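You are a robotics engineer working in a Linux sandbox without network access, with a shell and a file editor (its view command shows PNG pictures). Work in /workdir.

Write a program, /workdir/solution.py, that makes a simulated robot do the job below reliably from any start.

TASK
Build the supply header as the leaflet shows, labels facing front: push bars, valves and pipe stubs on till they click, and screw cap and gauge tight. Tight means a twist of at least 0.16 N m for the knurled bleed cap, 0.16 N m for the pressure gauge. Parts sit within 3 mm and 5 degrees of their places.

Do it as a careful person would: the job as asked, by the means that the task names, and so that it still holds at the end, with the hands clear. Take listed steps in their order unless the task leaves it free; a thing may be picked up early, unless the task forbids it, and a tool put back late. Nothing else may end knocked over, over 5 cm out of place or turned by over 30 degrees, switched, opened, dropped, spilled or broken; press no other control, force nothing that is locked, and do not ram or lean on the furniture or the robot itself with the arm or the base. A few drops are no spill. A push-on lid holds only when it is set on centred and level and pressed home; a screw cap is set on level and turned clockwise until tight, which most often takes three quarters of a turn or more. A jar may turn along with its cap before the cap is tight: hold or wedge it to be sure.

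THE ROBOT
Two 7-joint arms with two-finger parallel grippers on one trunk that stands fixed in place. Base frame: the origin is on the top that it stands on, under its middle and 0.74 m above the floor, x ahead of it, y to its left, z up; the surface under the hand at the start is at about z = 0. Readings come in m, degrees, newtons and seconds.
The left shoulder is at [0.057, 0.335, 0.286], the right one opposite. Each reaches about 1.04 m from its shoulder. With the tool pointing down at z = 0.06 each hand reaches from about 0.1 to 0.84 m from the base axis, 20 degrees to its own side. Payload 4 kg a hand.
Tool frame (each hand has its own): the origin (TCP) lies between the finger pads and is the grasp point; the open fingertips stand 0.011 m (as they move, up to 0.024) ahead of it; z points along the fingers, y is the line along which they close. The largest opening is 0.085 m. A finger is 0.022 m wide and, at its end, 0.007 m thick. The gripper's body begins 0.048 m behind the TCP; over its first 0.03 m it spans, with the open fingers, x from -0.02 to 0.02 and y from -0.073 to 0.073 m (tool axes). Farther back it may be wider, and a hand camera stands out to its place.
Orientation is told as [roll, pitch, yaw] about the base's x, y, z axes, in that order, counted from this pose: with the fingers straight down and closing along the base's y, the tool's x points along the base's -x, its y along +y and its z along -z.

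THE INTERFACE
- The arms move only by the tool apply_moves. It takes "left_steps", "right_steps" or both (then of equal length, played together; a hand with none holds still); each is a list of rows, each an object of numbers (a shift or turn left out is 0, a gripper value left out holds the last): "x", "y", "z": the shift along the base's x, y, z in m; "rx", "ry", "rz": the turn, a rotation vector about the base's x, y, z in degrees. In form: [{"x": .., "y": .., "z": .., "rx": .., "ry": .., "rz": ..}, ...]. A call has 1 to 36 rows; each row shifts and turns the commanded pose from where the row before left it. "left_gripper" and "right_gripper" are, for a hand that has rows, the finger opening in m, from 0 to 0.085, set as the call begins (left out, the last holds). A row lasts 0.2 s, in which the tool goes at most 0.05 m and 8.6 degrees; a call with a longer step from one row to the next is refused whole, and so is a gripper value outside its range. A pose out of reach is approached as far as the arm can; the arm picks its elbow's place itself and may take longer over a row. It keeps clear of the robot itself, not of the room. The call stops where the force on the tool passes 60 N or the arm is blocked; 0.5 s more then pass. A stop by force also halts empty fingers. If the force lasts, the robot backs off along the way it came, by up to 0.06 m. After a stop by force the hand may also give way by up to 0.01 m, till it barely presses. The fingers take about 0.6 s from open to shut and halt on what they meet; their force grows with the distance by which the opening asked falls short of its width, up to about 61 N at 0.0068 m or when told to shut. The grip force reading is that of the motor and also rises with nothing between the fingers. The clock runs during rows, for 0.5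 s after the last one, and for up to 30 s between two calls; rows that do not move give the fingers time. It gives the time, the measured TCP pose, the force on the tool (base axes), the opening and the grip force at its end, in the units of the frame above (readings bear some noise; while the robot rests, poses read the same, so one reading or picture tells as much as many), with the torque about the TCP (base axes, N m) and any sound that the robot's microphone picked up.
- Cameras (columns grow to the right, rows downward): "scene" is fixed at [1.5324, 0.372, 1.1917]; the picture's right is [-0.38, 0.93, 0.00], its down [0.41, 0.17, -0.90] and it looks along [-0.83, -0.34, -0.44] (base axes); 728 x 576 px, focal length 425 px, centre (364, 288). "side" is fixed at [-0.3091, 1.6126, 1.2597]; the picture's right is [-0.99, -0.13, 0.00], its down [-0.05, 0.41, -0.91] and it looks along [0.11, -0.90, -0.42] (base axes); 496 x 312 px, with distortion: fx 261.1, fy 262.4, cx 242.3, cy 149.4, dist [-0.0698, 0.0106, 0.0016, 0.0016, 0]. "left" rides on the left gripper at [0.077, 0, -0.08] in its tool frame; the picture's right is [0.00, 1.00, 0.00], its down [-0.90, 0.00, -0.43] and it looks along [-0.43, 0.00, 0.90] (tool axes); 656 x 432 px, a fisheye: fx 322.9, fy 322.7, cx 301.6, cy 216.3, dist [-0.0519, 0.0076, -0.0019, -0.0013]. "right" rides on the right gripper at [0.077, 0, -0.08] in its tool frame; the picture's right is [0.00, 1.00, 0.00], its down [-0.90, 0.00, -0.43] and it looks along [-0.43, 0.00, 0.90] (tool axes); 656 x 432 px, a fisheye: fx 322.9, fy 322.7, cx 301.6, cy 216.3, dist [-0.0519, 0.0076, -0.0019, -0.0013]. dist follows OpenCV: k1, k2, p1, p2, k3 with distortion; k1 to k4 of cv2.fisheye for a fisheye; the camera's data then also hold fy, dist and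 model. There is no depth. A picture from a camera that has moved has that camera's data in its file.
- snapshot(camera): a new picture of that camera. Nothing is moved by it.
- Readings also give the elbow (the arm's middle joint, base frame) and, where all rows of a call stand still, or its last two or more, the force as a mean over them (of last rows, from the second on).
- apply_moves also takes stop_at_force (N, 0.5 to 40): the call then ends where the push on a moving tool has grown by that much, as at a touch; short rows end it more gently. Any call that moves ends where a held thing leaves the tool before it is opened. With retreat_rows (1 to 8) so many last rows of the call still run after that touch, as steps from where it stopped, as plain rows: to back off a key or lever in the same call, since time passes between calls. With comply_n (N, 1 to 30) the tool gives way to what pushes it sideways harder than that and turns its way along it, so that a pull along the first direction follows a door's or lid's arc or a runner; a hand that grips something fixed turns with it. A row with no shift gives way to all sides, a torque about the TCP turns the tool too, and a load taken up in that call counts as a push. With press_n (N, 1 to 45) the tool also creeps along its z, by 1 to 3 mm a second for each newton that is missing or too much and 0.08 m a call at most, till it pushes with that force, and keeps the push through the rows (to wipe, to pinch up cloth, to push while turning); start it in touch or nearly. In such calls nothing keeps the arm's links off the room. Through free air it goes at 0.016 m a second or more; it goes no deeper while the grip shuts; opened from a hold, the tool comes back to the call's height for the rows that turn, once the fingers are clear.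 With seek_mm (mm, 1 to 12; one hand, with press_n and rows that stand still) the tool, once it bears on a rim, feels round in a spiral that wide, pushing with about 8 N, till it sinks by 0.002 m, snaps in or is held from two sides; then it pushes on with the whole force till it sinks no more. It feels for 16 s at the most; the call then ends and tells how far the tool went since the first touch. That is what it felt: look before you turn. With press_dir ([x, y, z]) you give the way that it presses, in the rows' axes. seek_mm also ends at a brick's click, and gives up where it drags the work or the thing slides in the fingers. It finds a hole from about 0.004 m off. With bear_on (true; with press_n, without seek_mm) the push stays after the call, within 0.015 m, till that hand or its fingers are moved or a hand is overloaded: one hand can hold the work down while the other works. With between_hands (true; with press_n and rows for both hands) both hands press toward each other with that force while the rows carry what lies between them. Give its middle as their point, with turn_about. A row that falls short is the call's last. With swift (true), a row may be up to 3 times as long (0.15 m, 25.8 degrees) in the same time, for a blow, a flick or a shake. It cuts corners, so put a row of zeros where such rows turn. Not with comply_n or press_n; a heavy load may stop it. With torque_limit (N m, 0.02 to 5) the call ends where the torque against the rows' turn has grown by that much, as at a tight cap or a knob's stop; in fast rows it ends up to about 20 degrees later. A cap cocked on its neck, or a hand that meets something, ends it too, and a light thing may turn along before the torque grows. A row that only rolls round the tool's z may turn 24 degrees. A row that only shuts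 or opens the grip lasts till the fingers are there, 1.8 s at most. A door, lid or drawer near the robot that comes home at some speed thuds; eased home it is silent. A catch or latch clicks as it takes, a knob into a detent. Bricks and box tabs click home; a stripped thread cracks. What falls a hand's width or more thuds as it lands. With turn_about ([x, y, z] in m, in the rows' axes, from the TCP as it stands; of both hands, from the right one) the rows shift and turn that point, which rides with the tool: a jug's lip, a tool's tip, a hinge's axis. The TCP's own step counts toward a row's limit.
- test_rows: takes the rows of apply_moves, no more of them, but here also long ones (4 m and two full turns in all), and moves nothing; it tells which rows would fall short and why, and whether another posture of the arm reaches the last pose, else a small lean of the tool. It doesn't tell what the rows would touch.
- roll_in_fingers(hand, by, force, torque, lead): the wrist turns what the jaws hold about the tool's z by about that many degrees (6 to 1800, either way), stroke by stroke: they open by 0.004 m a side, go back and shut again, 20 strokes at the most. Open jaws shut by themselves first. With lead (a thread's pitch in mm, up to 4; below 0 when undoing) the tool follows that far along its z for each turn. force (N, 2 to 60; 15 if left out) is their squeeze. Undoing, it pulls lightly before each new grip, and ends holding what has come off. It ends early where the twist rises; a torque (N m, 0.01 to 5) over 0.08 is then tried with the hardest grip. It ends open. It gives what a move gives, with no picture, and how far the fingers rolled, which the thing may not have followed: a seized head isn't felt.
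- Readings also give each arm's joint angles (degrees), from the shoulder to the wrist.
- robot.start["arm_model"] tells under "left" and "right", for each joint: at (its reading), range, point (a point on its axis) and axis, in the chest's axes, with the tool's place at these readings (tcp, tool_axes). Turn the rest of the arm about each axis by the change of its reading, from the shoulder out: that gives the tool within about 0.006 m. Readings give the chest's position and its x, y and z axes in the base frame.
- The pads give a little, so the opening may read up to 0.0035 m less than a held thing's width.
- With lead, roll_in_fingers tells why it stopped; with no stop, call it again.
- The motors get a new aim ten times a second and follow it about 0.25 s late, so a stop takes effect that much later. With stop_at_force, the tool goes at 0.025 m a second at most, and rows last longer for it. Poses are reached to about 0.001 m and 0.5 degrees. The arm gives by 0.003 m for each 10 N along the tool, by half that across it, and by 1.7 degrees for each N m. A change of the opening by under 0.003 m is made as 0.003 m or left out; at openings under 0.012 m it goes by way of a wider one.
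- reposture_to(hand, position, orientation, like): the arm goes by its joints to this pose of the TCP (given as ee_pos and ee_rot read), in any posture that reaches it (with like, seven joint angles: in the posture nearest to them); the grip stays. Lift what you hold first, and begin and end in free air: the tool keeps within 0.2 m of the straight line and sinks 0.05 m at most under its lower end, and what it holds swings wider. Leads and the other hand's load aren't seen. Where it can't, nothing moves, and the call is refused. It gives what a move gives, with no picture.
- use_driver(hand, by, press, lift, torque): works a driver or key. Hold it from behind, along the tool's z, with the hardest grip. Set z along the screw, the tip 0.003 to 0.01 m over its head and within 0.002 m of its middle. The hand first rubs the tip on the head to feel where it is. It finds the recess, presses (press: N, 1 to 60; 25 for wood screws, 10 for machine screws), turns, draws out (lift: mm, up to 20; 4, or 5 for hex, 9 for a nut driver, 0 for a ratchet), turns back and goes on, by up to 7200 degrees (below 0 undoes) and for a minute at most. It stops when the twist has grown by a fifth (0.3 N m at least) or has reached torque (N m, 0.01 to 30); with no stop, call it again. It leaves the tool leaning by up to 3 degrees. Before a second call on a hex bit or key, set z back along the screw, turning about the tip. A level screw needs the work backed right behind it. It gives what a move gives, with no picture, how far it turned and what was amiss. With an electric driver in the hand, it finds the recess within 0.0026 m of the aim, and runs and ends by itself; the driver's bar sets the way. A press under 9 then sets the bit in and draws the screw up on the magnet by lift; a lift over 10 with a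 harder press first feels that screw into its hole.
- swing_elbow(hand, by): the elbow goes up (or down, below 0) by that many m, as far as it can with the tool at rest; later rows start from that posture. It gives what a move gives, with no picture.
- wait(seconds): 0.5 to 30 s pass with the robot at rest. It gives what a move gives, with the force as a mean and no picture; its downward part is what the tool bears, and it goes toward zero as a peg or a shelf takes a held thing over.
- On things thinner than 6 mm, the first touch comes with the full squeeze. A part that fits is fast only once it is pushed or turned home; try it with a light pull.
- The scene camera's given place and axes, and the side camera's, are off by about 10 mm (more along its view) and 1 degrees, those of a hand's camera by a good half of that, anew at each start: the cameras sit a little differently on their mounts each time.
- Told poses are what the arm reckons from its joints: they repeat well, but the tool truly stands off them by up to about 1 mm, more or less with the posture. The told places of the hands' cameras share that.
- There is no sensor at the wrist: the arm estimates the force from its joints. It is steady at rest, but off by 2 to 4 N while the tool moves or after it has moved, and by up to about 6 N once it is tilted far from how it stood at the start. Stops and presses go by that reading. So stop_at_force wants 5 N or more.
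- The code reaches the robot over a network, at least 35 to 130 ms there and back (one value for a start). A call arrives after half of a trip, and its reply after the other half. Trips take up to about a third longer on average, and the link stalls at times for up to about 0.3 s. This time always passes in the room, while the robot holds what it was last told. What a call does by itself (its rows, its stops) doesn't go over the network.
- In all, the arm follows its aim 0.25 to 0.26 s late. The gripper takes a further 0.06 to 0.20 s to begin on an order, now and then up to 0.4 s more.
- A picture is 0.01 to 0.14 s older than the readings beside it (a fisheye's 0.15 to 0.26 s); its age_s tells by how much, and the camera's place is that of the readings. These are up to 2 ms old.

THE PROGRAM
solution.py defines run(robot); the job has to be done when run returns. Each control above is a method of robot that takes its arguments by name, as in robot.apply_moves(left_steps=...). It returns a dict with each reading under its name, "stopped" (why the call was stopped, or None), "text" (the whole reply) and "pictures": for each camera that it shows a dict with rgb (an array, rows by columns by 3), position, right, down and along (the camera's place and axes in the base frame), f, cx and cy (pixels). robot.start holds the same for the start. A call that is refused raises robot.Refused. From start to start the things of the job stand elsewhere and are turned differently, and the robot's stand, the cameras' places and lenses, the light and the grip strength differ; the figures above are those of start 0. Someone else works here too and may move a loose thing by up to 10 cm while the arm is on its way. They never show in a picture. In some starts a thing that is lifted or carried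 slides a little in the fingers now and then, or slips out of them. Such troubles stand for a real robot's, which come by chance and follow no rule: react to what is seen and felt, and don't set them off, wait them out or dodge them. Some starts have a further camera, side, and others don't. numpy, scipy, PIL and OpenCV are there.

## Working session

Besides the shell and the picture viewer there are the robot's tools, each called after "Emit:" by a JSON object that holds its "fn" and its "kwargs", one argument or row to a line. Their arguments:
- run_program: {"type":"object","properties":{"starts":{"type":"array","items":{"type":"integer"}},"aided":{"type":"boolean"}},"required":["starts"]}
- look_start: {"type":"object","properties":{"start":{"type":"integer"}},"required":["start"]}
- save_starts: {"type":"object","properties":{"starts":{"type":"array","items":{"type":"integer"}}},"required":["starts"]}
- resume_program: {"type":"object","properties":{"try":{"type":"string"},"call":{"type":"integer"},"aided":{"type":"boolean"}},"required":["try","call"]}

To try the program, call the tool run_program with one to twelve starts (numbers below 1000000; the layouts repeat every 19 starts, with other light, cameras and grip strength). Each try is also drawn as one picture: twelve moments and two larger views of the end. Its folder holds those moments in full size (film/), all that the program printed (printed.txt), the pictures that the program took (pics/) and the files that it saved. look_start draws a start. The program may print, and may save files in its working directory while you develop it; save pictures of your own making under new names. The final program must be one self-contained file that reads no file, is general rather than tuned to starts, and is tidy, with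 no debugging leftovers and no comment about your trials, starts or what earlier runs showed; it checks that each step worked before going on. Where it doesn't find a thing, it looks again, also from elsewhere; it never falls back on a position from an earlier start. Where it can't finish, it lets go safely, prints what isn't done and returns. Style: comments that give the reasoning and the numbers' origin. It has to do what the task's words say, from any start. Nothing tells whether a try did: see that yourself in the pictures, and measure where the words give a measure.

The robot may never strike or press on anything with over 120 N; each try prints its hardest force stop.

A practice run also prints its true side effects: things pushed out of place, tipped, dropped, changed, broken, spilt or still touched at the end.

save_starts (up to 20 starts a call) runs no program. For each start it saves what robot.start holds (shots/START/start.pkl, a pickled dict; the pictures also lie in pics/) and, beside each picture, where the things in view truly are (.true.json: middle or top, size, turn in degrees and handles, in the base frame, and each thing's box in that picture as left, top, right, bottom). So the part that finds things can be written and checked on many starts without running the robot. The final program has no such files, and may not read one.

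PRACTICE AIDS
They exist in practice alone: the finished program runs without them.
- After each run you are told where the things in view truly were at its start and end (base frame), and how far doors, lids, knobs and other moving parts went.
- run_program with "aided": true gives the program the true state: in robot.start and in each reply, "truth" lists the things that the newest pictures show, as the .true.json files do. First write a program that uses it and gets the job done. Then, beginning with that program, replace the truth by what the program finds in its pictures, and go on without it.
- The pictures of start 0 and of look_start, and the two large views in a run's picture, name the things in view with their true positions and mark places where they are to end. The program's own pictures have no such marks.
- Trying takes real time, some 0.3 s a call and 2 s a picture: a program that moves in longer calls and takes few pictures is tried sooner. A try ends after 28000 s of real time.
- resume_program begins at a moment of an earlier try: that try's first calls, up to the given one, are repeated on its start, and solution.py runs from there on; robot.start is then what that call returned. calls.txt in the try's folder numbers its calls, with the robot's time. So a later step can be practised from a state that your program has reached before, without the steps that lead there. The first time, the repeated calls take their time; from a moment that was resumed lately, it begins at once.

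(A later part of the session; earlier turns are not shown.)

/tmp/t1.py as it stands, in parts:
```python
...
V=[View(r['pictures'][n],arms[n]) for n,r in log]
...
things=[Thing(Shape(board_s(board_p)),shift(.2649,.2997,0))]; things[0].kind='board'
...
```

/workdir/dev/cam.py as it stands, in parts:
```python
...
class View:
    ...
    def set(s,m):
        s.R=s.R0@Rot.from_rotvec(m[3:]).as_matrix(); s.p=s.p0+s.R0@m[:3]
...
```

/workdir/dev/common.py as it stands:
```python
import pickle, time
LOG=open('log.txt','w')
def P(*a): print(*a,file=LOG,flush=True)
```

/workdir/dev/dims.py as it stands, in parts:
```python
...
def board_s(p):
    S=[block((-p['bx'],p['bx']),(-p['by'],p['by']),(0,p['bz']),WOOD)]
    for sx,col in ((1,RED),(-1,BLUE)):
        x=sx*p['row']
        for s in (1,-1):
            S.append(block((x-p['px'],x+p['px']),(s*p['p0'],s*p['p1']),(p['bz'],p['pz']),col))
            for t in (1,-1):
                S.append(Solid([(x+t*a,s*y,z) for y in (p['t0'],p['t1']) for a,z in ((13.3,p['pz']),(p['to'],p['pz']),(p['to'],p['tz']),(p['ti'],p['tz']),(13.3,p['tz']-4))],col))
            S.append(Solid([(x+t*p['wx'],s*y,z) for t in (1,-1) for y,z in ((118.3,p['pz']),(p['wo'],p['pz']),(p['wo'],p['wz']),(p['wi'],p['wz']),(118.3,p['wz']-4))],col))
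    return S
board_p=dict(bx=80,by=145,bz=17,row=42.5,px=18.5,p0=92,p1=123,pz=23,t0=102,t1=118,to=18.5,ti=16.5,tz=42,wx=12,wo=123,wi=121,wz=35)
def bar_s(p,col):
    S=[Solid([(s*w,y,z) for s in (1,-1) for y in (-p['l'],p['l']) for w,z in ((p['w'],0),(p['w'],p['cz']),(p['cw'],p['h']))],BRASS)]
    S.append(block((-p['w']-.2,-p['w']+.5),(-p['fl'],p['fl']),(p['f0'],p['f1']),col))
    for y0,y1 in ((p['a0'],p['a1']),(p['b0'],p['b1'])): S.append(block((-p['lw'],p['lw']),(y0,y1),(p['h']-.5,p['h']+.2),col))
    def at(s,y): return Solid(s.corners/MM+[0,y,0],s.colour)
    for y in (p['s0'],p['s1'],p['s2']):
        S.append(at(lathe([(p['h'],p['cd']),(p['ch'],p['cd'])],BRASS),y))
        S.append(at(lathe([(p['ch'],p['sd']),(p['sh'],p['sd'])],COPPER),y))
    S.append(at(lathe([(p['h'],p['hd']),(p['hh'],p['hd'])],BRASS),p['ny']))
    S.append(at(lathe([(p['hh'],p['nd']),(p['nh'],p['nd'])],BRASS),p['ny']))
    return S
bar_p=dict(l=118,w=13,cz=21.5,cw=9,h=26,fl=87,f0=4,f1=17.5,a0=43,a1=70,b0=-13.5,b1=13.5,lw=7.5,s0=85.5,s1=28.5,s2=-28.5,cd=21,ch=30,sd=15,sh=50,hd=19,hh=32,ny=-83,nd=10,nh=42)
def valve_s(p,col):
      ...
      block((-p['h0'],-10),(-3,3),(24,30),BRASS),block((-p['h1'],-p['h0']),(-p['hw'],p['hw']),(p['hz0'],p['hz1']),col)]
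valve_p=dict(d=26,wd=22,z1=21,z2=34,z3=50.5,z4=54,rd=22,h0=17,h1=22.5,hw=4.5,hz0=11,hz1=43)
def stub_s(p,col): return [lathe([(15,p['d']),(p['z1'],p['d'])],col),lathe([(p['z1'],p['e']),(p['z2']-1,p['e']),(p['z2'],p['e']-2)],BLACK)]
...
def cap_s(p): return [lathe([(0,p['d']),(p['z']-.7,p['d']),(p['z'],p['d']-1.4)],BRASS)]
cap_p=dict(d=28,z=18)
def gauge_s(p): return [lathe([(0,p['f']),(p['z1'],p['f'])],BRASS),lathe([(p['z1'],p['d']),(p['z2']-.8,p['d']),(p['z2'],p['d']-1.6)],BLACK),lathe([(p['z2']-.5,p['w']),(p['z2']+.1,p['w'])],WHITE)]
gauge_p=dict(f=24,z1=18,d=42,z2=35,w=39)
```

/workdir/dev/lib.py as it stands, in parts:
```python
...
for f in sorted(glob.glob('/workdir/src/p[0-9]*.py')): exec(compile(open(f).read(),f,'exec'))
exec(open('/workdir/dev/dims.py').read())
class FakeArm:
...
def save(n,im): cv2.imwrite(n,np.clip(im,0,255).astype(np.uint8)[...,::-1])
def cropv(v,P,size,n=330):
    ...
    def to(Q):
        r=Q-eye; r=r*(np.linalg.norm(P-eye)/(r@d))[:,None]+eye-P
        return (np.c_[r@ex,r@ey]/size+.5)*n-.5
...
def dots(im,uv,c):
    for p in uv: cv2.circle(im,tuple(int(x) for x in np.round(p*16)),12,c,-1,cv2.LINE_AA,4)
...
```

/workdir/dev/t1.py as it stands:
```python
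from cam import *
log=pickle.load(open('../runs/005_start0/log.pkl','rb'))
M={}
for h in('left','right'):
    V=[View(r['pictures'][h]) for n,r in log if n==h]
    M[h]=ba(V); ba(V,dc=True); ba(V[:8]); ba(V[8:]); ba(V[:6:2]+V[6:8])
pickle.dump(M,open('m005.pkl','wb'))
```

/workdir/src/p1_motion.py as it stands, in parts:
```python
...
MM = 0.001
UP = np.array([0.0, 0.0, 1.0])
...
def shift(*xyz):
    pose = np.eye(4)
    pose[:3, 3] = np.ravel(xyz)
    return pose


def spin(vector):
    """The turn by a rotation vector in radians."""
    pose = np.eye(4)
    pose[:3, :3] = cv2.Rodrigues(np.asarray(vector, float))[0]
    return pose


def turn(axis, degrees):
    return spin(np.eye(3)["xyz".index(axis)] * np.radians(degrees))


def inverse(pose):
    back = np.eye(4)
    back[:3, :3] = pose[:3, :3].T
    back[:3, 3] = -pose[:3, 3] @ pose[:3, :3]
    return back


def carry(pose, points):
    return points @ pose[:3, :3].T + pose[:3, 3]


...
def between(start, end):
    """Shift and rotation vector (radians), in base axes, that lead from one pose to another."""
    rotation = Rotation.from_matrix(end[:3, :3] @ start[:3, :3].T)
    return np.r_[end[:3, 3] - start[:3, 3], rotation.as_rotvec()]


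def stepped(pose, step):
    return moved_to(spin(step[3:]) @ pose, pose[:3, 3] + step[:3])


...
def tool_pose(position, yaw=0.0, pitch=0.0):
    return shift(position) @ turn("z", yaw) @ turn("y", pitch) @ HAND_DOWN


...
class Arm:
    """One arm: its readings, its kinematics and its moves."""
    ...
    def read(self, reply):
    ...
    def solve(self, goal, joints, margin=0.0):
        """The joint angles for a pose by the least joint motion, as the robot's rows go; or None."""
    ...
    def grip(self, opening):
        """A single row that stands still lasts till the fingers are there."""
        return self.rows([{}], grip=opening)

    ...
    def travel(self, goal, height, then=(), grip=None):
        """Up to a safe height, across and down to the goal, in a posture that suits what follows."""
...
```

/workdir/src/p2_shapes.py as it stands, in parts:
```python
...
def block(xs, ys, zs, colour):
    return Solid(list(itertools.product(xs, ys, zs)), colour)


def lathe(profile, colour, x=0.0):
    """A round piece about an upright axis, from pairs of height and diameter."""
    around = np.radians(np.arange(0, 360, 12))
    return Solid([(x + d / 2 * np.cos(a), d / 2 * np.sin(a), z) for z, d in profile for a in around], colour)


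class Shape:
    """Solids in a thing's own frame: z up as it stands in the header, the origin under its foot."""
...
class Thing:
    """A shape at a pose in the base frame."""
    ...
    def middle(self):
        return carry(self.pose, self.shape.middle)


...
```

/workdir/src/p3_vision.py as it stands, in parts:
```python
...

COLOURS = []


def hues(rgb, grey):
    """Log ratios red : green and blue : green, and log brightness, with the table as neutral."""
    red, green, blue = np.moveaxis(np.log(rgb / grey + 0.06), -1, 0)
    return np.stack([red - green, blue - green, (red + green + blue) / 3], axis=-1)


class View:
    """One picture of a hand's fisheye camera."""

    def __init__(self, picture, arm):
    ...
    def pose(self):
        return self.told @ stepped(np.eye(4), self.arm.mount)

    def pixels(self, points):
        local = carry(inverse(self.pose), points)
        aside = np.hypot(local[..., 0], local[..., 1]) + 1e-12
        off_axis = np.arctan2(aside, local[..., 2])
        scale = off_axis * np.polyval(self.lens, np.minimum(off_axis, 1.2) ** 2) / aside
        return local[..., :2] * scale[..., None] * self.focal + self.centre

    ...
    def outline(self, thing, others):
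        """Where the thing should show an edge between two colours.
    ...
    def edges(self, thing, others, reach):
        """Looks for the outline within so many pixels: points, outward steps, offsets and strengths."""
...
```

View /tmp/a.png

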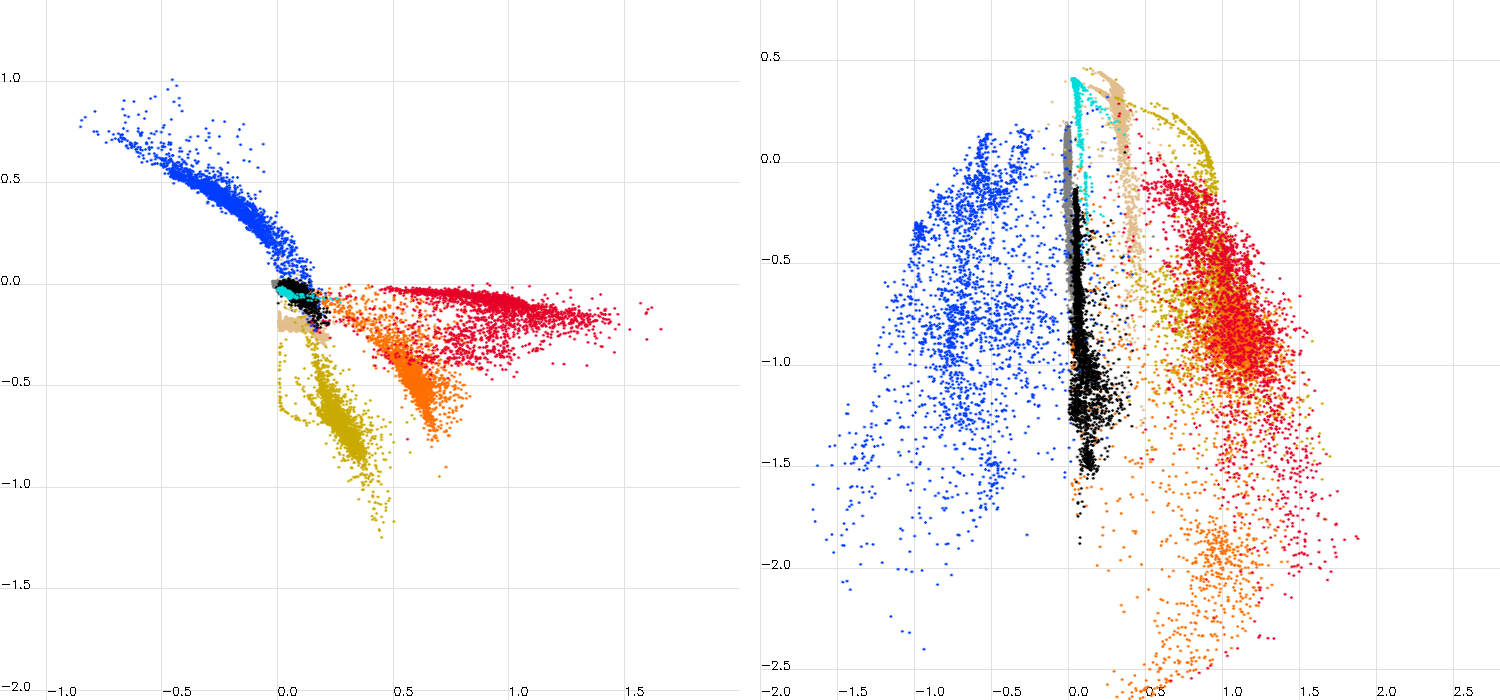

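```bash
cd /workdir && python3 - <<'E'
s=open('src/p3_vision.py').read()
s=s.replace('COLOURS = []','''COLOURS = [
    (GREY, 3.0, (0.0, 0.0, -0.1), (0.05, 0.05, 0.27)),
    (WOOD, 1.0, (0.13, -0.22, 0.15), (0.06, 0.06, 0.3)),
    (WOOD, 0.5, (0.22, -0.35, 0.0), (0.05, 0.06, 0.3)),
    (BRASS, 1.0, (0.28, -0.68, -0.6), (0.07, 0.15, 0.4)),
    (BRASS, 0.2, (0.08, -0.5, 0.2), (0.07, 0.2, 0.15)),
    (COPPER, 0.3, (0.6, -0.48, -0.8), (0.08, 0.12, 0.4)),
    (RED, 1.0, (0.9, -0.12, -0.7), (0.25, 0.1, 0.5)),
    (BLUE, 1.0, (-0.22, 0.41, -0.7), (0.17, 0.17, 0.5)),
    (BLACK, 1.0, (0.06, -0.03, -1.2), (0.06, 0.06, 0.4)),
    (WHITE, 0.3, (0.02, -0.03, 0.45), (0.05, 0.05, 0.12)),
]''')
s+='''

def solve_step(rows, offsets, weights, slack, drift, scale):
    """The change of the unknowns that meets the edges best, by reweighted least squares.

    An edge counts less from scale pixels off. The unknowns, which have changed by drift so far,
    are held near their first values with the standard deviations in slack.
    """
    step = np.zeros(len(slack))
    for _ in range(6):
        # Neighbouring edge points err alike, so each is taken as no better than one pixel.
        weighted = rows.T * weights / (1 + ((offsets - rows @ step) / scale) ** 2)
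        step = np.linalg.solve(weighted @ rows + np.diag(slack ** -2.0), weighted @ offsets - drift / slack ** 2)
    return step


def fit(thing, others, views, slack, reaches=(8, 4, 2), frame=None):
    """Moves a thing onto its edges in the pictures, and tells which share of them it then meets.

    The slack (three in mm, three in degrees) is how far it may be off, in the axes and about the
    origin of the frame; left out, these are the base's axes at the thing's middle.
    """
    slack = np.r_[np.multiply(slack[:3], MM), np.radians(slack[3:])] + 1e-6
    frame = shift(thing.middle) if frame is None else frame
    first, drift = thing.pose, np.zeros(6)
    for reach in reaches:
        points, out, offsets, strengths = map(np.concatenate, zip(*(view.edges(thing, others, reach) for view in views)))
        across = out / (out ** 2).sum(axis=1, keepdims=True) @ frame[:3, :3]
        rows = np.c_[across, np.cross(carry(inverse(frame), points) - drift[:3], across)]
        step = solve_step(rows, offsets, strengths, slack, drift, reach / 3)
        drift += step
        thing.pose = frame @ stepped(np.eye(4), drift) @ inverse(frame) @ first
    return np.sum((strengths > 0.12) & (np.abs(offsets - rows @ step) < 1.2)) / (len(points) + 10)
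'''
open('src/p3_vision.py','w').write(s)
E
cat > /tmp/t3.py <<'E'
exec(open('/tmp/t1.py').read())
for v in V:
    tool=v.told@inverse(shift(.077,0,-.08)@np.r_[np.c_[np.array([[0,1,0],[-.9,0,-.43],[-.43,0,.9]]).T/[1,.9974,.9974],[0,0,0]],[[0,0,0,1]]])
    v.hand=[Thing(Shape([block((-13,13),(s*41,s*80),(-70,13),BLACK) for s in(1,-1)]),tool)]
mk=dict(board=(lambda p,c:board_s(p),board_p),bar=(bar_s,bar_p),valve=(valve_s,valve_p),stub=(stub_s,stub_p),cap=(lambda p,c:cap_s(p),cap_p),gauge=(lambda p,c:gauge_s(p),gauge_p))
things[0].col=0
rack=Thing(Shape([block((-50,50),(-75,75),(0,20),WOOD)]),shift(.156,.1105,0)@turn('z',37))
def near(t): return [v for v in V if np.linalg.norm(v.pose[:3,3]-t.middle)<.32]
def oth(t): return [o for o in things+[rack] if o is not t]
t0=time.time()
for it in range(3):
  for t in things:
    p0=t.pose; q=fit(t,oth(t),near(t),(5,5,0,0,0,5),(4,2))
    if it in(0,2): print(t.kind,round(q,2),(between(p0,t.pose)*[1e3,1e3,1e3,57,57,57]).round(1)[[0,1,5]],end='; ')
  print(time.time()-t0)
  for k,(f,p) in mk.items():
    keys=list(p); J=[];R=[];W=[]
    ts=[t for t in things if t.kind==k]
    alt=[f({**p,q:p[q]+.1},RED) for q in keys]
    for t in ts:
        for v in near(t):
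            pts,out,_,_,idx=v.outline(t,oth(t)); _,_,off,st=v.edges(t,oth(t),3)
            if not len(pts): continue
            eye=carry(inverse(t.pose),v.pose[:3,3]); m=out@t.pose[:3,:3]; m/=np.linalg.norm(m,axis=1)[:,None]
            def sup(S):
                r=np.zeros(len(pts))
                for i in set(idx):
                    c=S[i].corners-eye; c/=np.linalg.norm(c,axis=1)[:,None]; r[idx==i]=(m[idx==i]@c.T).max(1)*323
                return r
            b=sup(t.shape.solids); J.append(np.array([(sup(S)-b)/.1 for S in alt]).T); R.append(off); W.append(st)
    J,R,W=map(np.concatenate,(J,R,W)); d=solve_step(J,R,W,np.full(len(keys),1.),np.zeros(len(keys)),.7)
    for q,x in zip(keys,d): p[q]=round(float(p[q]+x),2)
    for t in ts: t.shape=Shape(f(p,t.col))
    if it==2: print(k,p,np.median(np.abs(R[W>.2])).round(2))
pickle.dump(([(t.kind,t.pose) for t in things],{k:p for k,(f,p) in mk.items()}),open('/tmp/dims.pkl','wb'))
rows=[]
for P,s,ids in (((.307,.41,.025),.07,(14,10)),((.2227,.19,.025),.07,(35,29)),((.43,.13,.025),.14,(36,37)),((.349,.482,.027),.08,(16,12)),((.176,.125,.045),.1,(33,32)),((.307,-.03,.018),.08,(35,39))):
    for i in ids:
        v=V[i]; im,to=cropv(v,np.array(P),s,370)
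        for t in things:
            if np.linalg.norm(t.middle-P)<.2: dots(im,to(v.outline(t,oth(t))[0]),(0,255,0))
        rows.append(im)
save('/tmp/a.png',np.vstack([np.hstack(rows[i:i+4]) for i in (0,4,8)]))
E
python3 /tmp/t3.py | tail -n +5
```

```text
board 0.66 [ 0.2 -1.1 -0.1]; bar 0.68 [-0.2 -0.8  0. ]; bar 0.66 [ 0.3 -0.6 -0.3]; cap 0.86 [-0.2 -1.   0. ]; gauge 0.71 [ 0.5 -0.8 -1. ]; valve 0.75 [ 0.6 -1.  -0.8]; valve 0.77 [ 0.8 -0.4 -0.1]; valve 0.69 [ 0.9 -0.8  0.5]; stub 0.74 [ 0.1 -0.9 -0.1]; stub 0.76 [0.1 0.1 0.2]; stub 0.72 [-0.2 -0.   0.3]; valve 0.68 [ 0.6 -0.3  0.1]; valve 0.77 [ 0.6 -0.6 -0.6]; stub 0.75 [ 0.  -0.7 -0.1]; stub 0.7 [-0.1 -0.9 -0.4]; stub 0.74 [-0.3  0.1  1.7]; 2.987973928451538
10.92134690284729
board 0.83 [ 0.   0.4 -0. ]; bar 0.83 [0.  0.1 0. ]; bar 0.85 [0.1 0.1 0. ]; cap 0.9 [0.1 0.  0. ]; gauge 0.79 [ 0.  -0.   0.2]; valve 0.89 [-0.  0.  0.]; valve 0.91 [-0.   0.  -0.1]; valve 0.89 [-0.  -0.  -0.2]; stub 0.79 [ 0.  -0.  -0.9]; stub 0.85 [ 0.  -0.   3.1]; stub 0.8 [-0.  -0.   0.2]; valve 0.86 [-0.   0.   0.2]; valve 0.91 [-0.1 -0.   0. ]; stub 0.81 [-0.   0.  -0.2]; stub 0.77 [-0.   0.  -1.3]; stub 0.84 [0.  0.  0.3]; 19.00330877304077
board {'bx': 79.68, 'by': 144.78, 'bz': 16.92, 'row': 42.01, 'px': 18.39, 'p0': 90.35, 'p1': 123.66, 'pz': 22.81, 't0': 99.28, 't1': 114.91, 'to': 18.4, 'ti': 16.28, 'tz': 42.9, 'wx': 11.84, 'wo': 124.06, 'wi': 121.0, 'wz': 34.34} 0.32
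bar {'l': 117.92, 'w': 12.91, 'cz': 20.86, 'cw': 8.68, 'h': 25.25, 'fl': 89.98, 'f0': 5.47, 'f1': 17.82, 'a0': 43.78, 'a1': 69.68, 'b0': -13.14, 'b1': 12.66, 'lw': 7.37, 's0': 85.3, 's1': 28.29, 's2': -28.68, 'cd': 20.77, 'ch': 29.67, 'sd': 15.26, 'sh': 46.26, 'hd': 18.28, 'hh': 31.17, 'ny': -82.67, 'nd': 9.76, 'nh': 40.97} 0.38
valve {'d': 27.05, 'wd': 22.94, 'z1': 20.34, 'z2': 32.07, 'z3': 50.16, 'z4': 53.1, 'rd': 22.87, 'h0': 16.85, 'h1': 22.0, 'hw': 4.81, 'hz0': 10.89, 'hz1': 41.34} 0.35
stub {'d': 15.12, 'e': 16.72, 'z1': 61.45, 'z2': 69.32} 0.27
cap {'d': 28.19, 'z': 16.64} 0.31
gauge {'f': 27.63, 'z1': 17.64, 'd': 41.63, 'z2': 34.14, 'w': 38.55} 0.26
```

View /tmp/a.png

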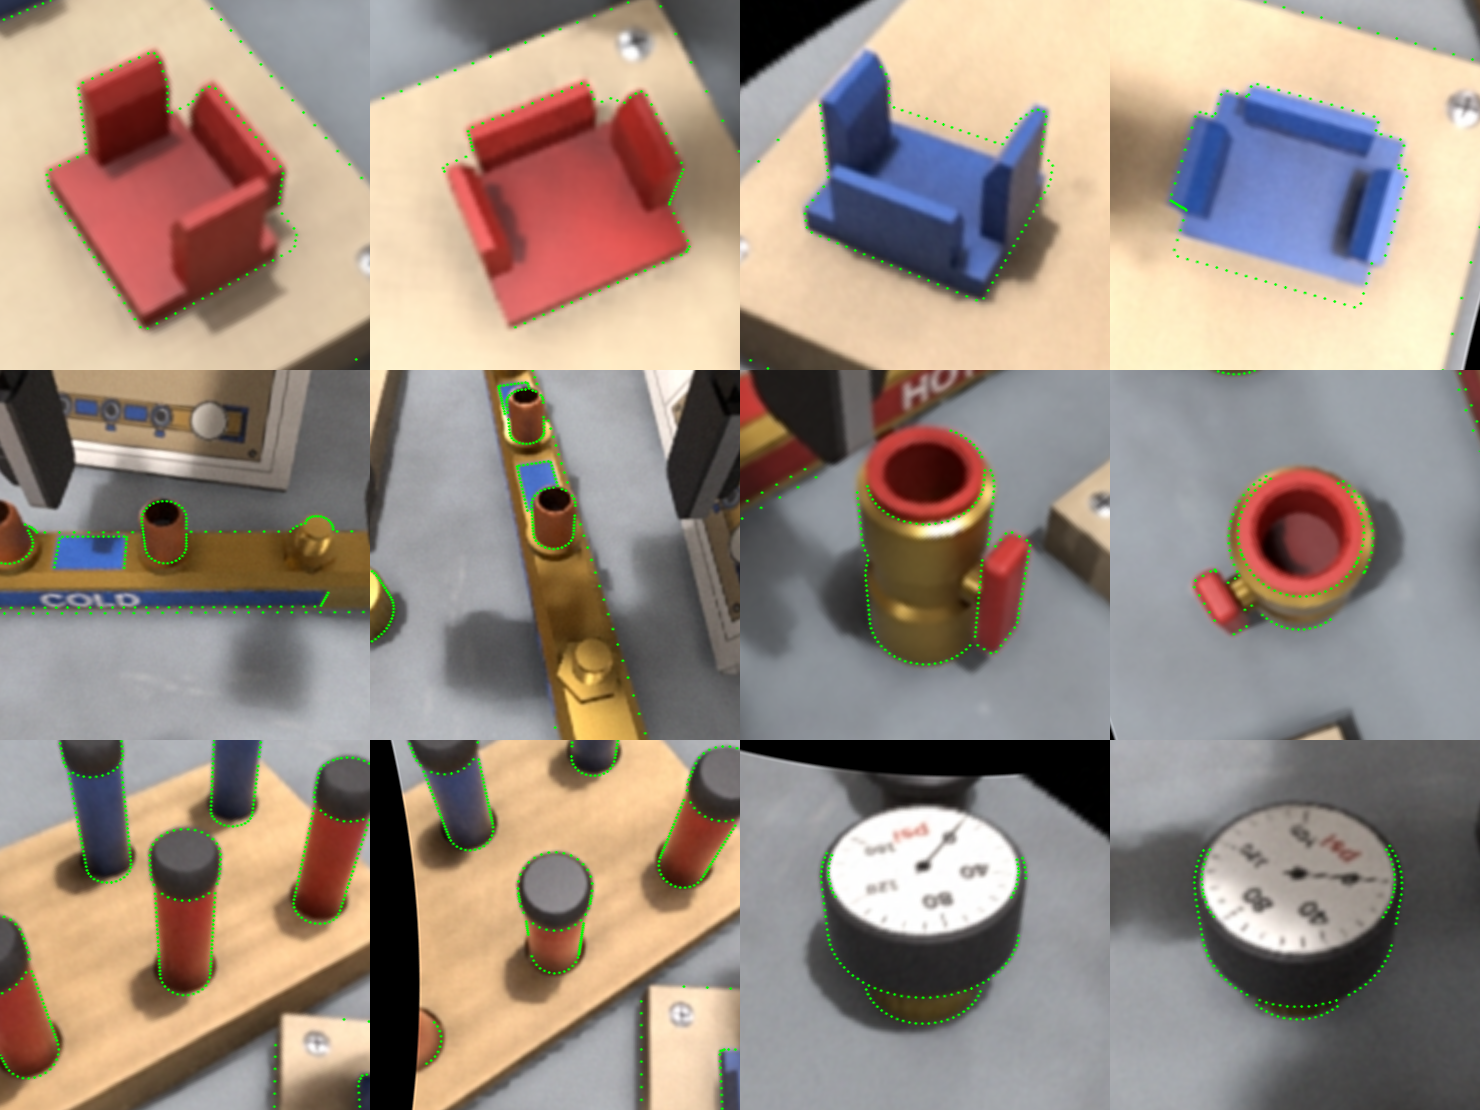

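```bash
cd /workdir && cat >> src/p3_vision.py <<'E'


def calibrate(things, views, reaches):
    """Fits the cameras' mounts together with the places and yaws of things that rest on the table."""
    arms = list(dict.fromkeys(view.arm for view in views))
    slack = np.r_[np.tile(np.r_[[5 * MM] * 3, [np.radians(0.6)] * 3], len(arms)),
                  np.tile([10 * MM, 10 * MM, np.radians(5)], len(things))]
    for reach in reaches:
        blocks = []
        for view, (index, thing) in itertools.product(views, enumerate(things)):
            points, out, offsets, strengths = view.edges(thing, [t for t in things if t is not thing], reach)
            across = out / (out ** 2).sum(axis=1, keepdims=True)
            rows = np.zeros((len(points), len(slack)))
            column, own = 6 * arms.index(view.arm), across @ view.told[:3, :3]
            rows[:, column:column + 6] = -np.c_[own, np.cross((points - view.pose[:3, 3]) @ view.told[:3, :3], own)]
            column = 6 * len(arms) + 3 * index
            rows[:, column:column + 3] = np.c_[across[:, :2], np.cross(points - thing.middle, across)[:, 2]]
            blocks.append((rows, offsets, strengths))
        drift = np.r_[np.ravel([arm.mount for arm in arms]), np.zeros(3 * len(things))]
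        step = solve_step(*map(np.concatenate, zip(*blocks)), slack, drift, reach / 3)
        for arm, change in zip(arms, step.reshape(-1, 3)[:2 * len(arms)].reshape(-1, 6)):
            arm.mount = arm.mount + change
        for thing, (x, y, yaw) in zip(things, step[6 * len(arms):].reshape(-1, 3)):
            thing.pose = shift(thing.middle + [x, y, 0]) @ spin(yaw * UP) @ shift(-thing.middle) @ thing.pose
E
python3 - <<'E'
s=open('/workdir/dev/dims.py').read()
s=s.replace("(s*p['p0'],s*p['p1']),(p['bz']","((p['p0'],p['p1']) if s>0 else (-p['q0'],-p['q1'])),(p['bz']")
s=s.replace("p0=92,p1=123,pz=23,t0=102,t1=118","p0=90,p1=119,q0=95,q1=124,pz=23,t0=99,t1=115,u0=99,u1=115").replace("for y in (p['t0'],p['t1'])","for y in ((p['t0'],p['t1']) if s>0 else (p['u0'],p['u1']))")
s=s.replace("COPPER),y))","COPPER),y)); S.append(at(lathe([(p['sh']-.5,13),(p['sh']+.1,13)],BLACK),y))")
s=s.replace("fl=87,f0=4","fl=90,f0=5").replace("d=26,wd=22","d=27,wd=23").replace("f=24","f=28").replace("rd=22","rd=23")
s=s.replace("(p['z1'],p['d']),(p['z2']-.8","(p['z1'],p['d']),(p['z2']-.8").replace("lathe([(0,p['f'])","lathe([(p['z0'],p['f'])").replace("dict(f=28","dict(z0=0,f=28")
open('/workdir/dev/dims.py','w').write(s)
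s=open('/tmp/t3.py').read()
s=s.replace("for it in range(3):\n","for it in range(5):\n  calibrate(things,V,(3,)); print([(a.mount*[1e3,1e3,1e3,57.3,57.3,57.3]).round(2) for a in arms.values()])\n").replace("if it in(0,2)","if 0").replace("it==2","it==4")
open('/tmp/t3.py','w').write(s)
E
python3 /tmp/t3.py | tail -n +5
```

```text
[array([ 4.94, -3.67, -3.84, -0.04,  0.14, -0.32]), array([-4.05, -2.  , -7.53, -0.72,  0.26, -0.18])]
5.375868558883667
[array([ 4.9 , -3.62, -3.85, -0.04,  0.14, -0.33]), array([-4.17, -2.02, -7.52, -0.74,  0.28, -0.17])]
14.770905256271362
[array([ 4.89, -3.6 , -3.88, -0.04,  0.14, -0.33]), array([-4.19, -2.01, -7.52, -0.74,  0.28, -0.16])]
24.3661527633667
[array([ 4.88, -3.59, -3.89, -0.04,  0.14, -0.33]), array([-4.19, -2.  , -7.54, -0.74,  0.28, -0.16])]
34.05684995651245
[array([ 4.88, -3.58, -3.91, -0.04,  0.14, -0.33]), array([-4.19, -1.99, -7.55, -0.74,  0.28, -0.16])]
43.49844408035278
board {'bx': 79.7, 'by': 144.76, 'bz': 17.45, 'row': 41.99, 'px': 18.38, 'p0': 90.03, 'p1': 118.85, 'q0': 95.13, 'q1': 123.98, 'pz': 23.65, 't0': 99.12, 't1': 114.79, 'u0': 99.23, 'u1': 114.93, 'to': 18.43, 'ti': 16.26, 'tz': 43.48, 'wx': 11.81, 'wo': 124.02, 'wi': 121.0, 'wz': 35.15} 0.23
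bar {'l': 117.85, 'w': 12.96, 'cz': 21.22, 'cw': 8.74, 'h': 25.75, 'fl': 89.95, 'f0': 5.79, 'f1': 18.51, 'a0': 43.6, 'a1': 69.51, 'b0': -13.33, 'b1': 12.51, 'lw': 7.43, 's0': 85.13, 's1': 28.11, 's2': -28.87, 'cd': 20.64, 'ch': 30.27, 'sd': 15.32, 'sh': 51.54, 'hd': 18.08, 'hh': 31.6, 'ny': -82.86, 'nd': 9.79, 'nh': 41.43} 0.35
valve {'d': 26.88, 'wd': 22.98, 'z1': 21.43, 'z2': 32.56, 'z3': 51.03, 'z4': 53.93, 'rd': 22.93, 'h0': 16.85, 'h1': 21.97, 'hw': 4.83, 'hz0': 11.72, 'hz1': 42.15} 0.29
stub {'d': 15.08, 'e': 16.71, 'z1': 62.02, 'z2': 69.92} 0.27
cap {'d': 28.15, 'z': 17.01} 0.29
gauge {'z0': -1.17, 'f': 26.0, 'z1': 17.96, 'd': 41.69, 'z2': 34.37, 'w': 38.63} 0.2
```

View /tmp/a.png

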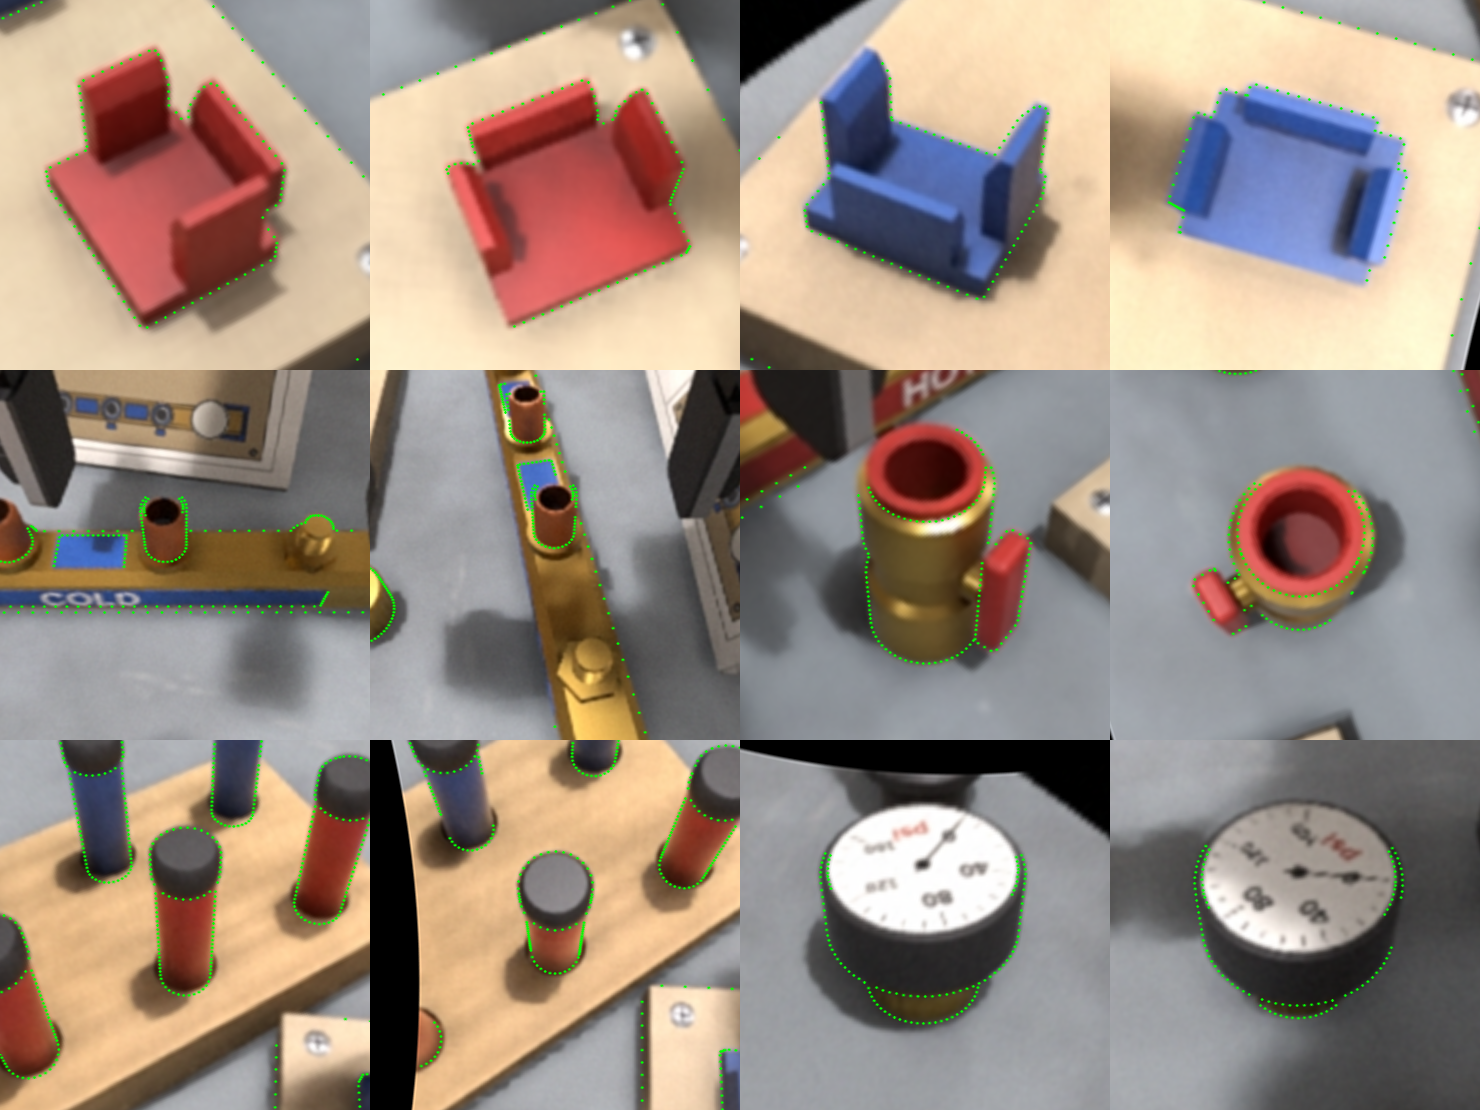

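```bash
cd /workdir && cat > dev/m_hand.py <<'E'
def run(robot):
    L,R=Arm(robot,'left'),Arm(robot,'right')
    log=[]
    def cam(p,yaw,pitch): return tool_pose(np.array(p),yaw,pitch)@shift(-.077,0,.08)
    R.travel(cam((.36,-.06,.27),90,-62),.2)
    for yaw,ops in ((-90,(.085,.045,.02,0)),(-180,(0,.085))):
        L.travel(tool_pose(np.array([.36,.27,.17]),yaw),.17)
        for o in ops:
            L.grip(o); L.read(robot.wait(seconds=.6))
            log.append(dict(pose=L.pose,opening=L.opening,joints=L.joints,R=robot.snapshot(camera='right')['pictures']['right'],L=robot.snapshot(camera='left')['pictures']['left']))
    pickle.dump(log,open('log.pkl','wb'))
E
cat src/p1_motion.py dev/common.py dev/m_hand.py > solution.py
```

```text
(no output)
```

Emit:
{"fn": "run_program", "kwargs": {
  "starts": [0]
}}

```text
start 0: the program ran to its end; ended at 26 s after 30 calls; force stops 0; side effects: none; picture: runs/012_start0/film.png
truly, at the start (base frame, m): hot header bar middle [0.414, 0.428, 0.025], turned -94.0 degrees; cold header bar middle [0.425, 0.166, 0.025], turned -81.0 degrees; knurled bleed cap middle [0.349, 0.123, 0.009], turned -80.0 degrees; pressure gauge middle [0.307, -0.03, 0.018], turned 30.0 degrees; red valve middle [0.345, 0.481, 0.027], turned -78.0 degrees; red valve middle [0.352, 0.55, 0.027], turned -85.0 degrees; red valve middle [0.328, 0.61, 0.027], turned -88.0 degrees; red pipe stub middle [0.146, 0.166, 0.041], turned -53.0 degrees; red pipe stub middle [0.176, 0.125, 0.041], turned -53.0 degrees; red pipe stub middle [0.206, 0.085, 0.041], turned -53.0 degrees; blue valve middle [0.141, 0.509, 0.027], turned -106.0 degrees; blue valve middle [0.232, 0.488, 0.027], turned -83.0 degrees; blue valve middle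 [0.13, 0.562, 0.012], turned -79.0 degrees; blue pipe stub middle [0.106, 0.136, 0.041], turned -53.0 degrees; blue pipe stub middle [0.136, 0.096, 0.041], turned -53.0 degrees; blue pipe stub middle [0.166, 0.055, 0.041], turned -53.0 degrees
truly, at the end (base frame, m): hot header bar middle [0.414, 0.428, 0.025], turned -94.0 degrees; cold header bar middle [0.425, 0.166, 0.025], turned -81.0 degrees; knurled bleed cap middle [0.349, 0.123, 0.009], turned -80.0 degrees; pressure gauge middle [0.307, -0.03, 0.018], turned 30.0 degrees; red valve middle [0.345, 0.481, 0.027], turned -78.0 degrees; red valve middle [0.352, 0.55, 0.027], turned -85.0 degrees; red valve middle [0.328, 0.61, 0.027], turned -88.0 degrees; red pipe stub middle [0.146, 0.166, 0.041], turned -53.0 degrees; red pipe stub middle [0.176, 0.125, 0.041], turned -53.0 degrees; red pipe stub middle [0.206, 0.085, 0.041], turned -53.0 degrees; blue valve middle [0.141, 0.509, 0.027], turned -106.0 degrees; blue valve middle [0.232, 0.488, 0.027], turned -83.0 degrees; blue valve middle [0.13, 0.562, 0.012], turned -79.0 degrees; blue pipe stub middle [0.106, 0.136, 0.041], turned -53.0 degrees; blue pipe stub middle [0.136, 0.096, 0.041], turned -53.0 degrees; blue pipe stub middle [0.166, 0.055, 0.041], turned -53.0 degrees
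```

```bash
cd /workdir && cat > /tmp/t4.py <<'E'
exec(open('/workdir/dev/lib.py').read())
log=pickle.load(open('runs/012_start0/log.pkl','rb'))
R=FakeArm('right',np.array([-4.19,-1.99,-7.55,-0.74,0.28,-0.16])/[1e3,1e3,1e3,57.3,57.3,57.3])
ims=[]
for i,e in enumerate(log):
    v=View(e['R'],R); print(round(e['opening'],4),end=' ')
    a,b=np.meshgrid(np.arange(-.125,.125,.0005),np.arange(-.26,.04,.0005)); z=np.zeros_like(a)
    # first four: seen along tool x ; last two: along tool y
    P=np.stack([z,a,b],-1) if i<4 else np.stack([a,z,b],-1)
    uv=v.pixels(carry(e['pose'],P)).astype(np.float32); im=cv2.remap(v.image,uv[...,0],uv[...,1],cv2.INTER_CUBIC)
    im=(255*(np.clip(im,0,255)/255)**.55).astype(np.uint8)
    for k in range(-120,121,20): x=int((k+125)*2); im[::4,x]=(0,255,0); cv2.putText(im,str(k),(x+1,10),0,.33,(255,255,0))
    for k in range(-240,40,20): y=int((k+260)*2); im[y,::4]=(0,255,0); cv2.putText(im,str(k),(0,y-1),0,.33,(255,255,0))
    ims.append(im); print(carry(inverse(e['pose']),v.pose[:3,3]).round(3))
save('/tmp/a.png',np.vstack([np.hstack(ims[:3]),np.hstack(ims[3:])]))
E
python3 /tmp/t4.py
```

```text
0.0852 [-0.337  0.004 -0.098]
0.0452 [-0.337  0.004 -0.098]
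0.0204 [-0.337  0.004 -0.098]
0.0 [-0.337  0.004 -0.098]
0.0 [ 0.005  0.337 -0.098]
0.0852 [ 0.005  0.337 -0.098]
```

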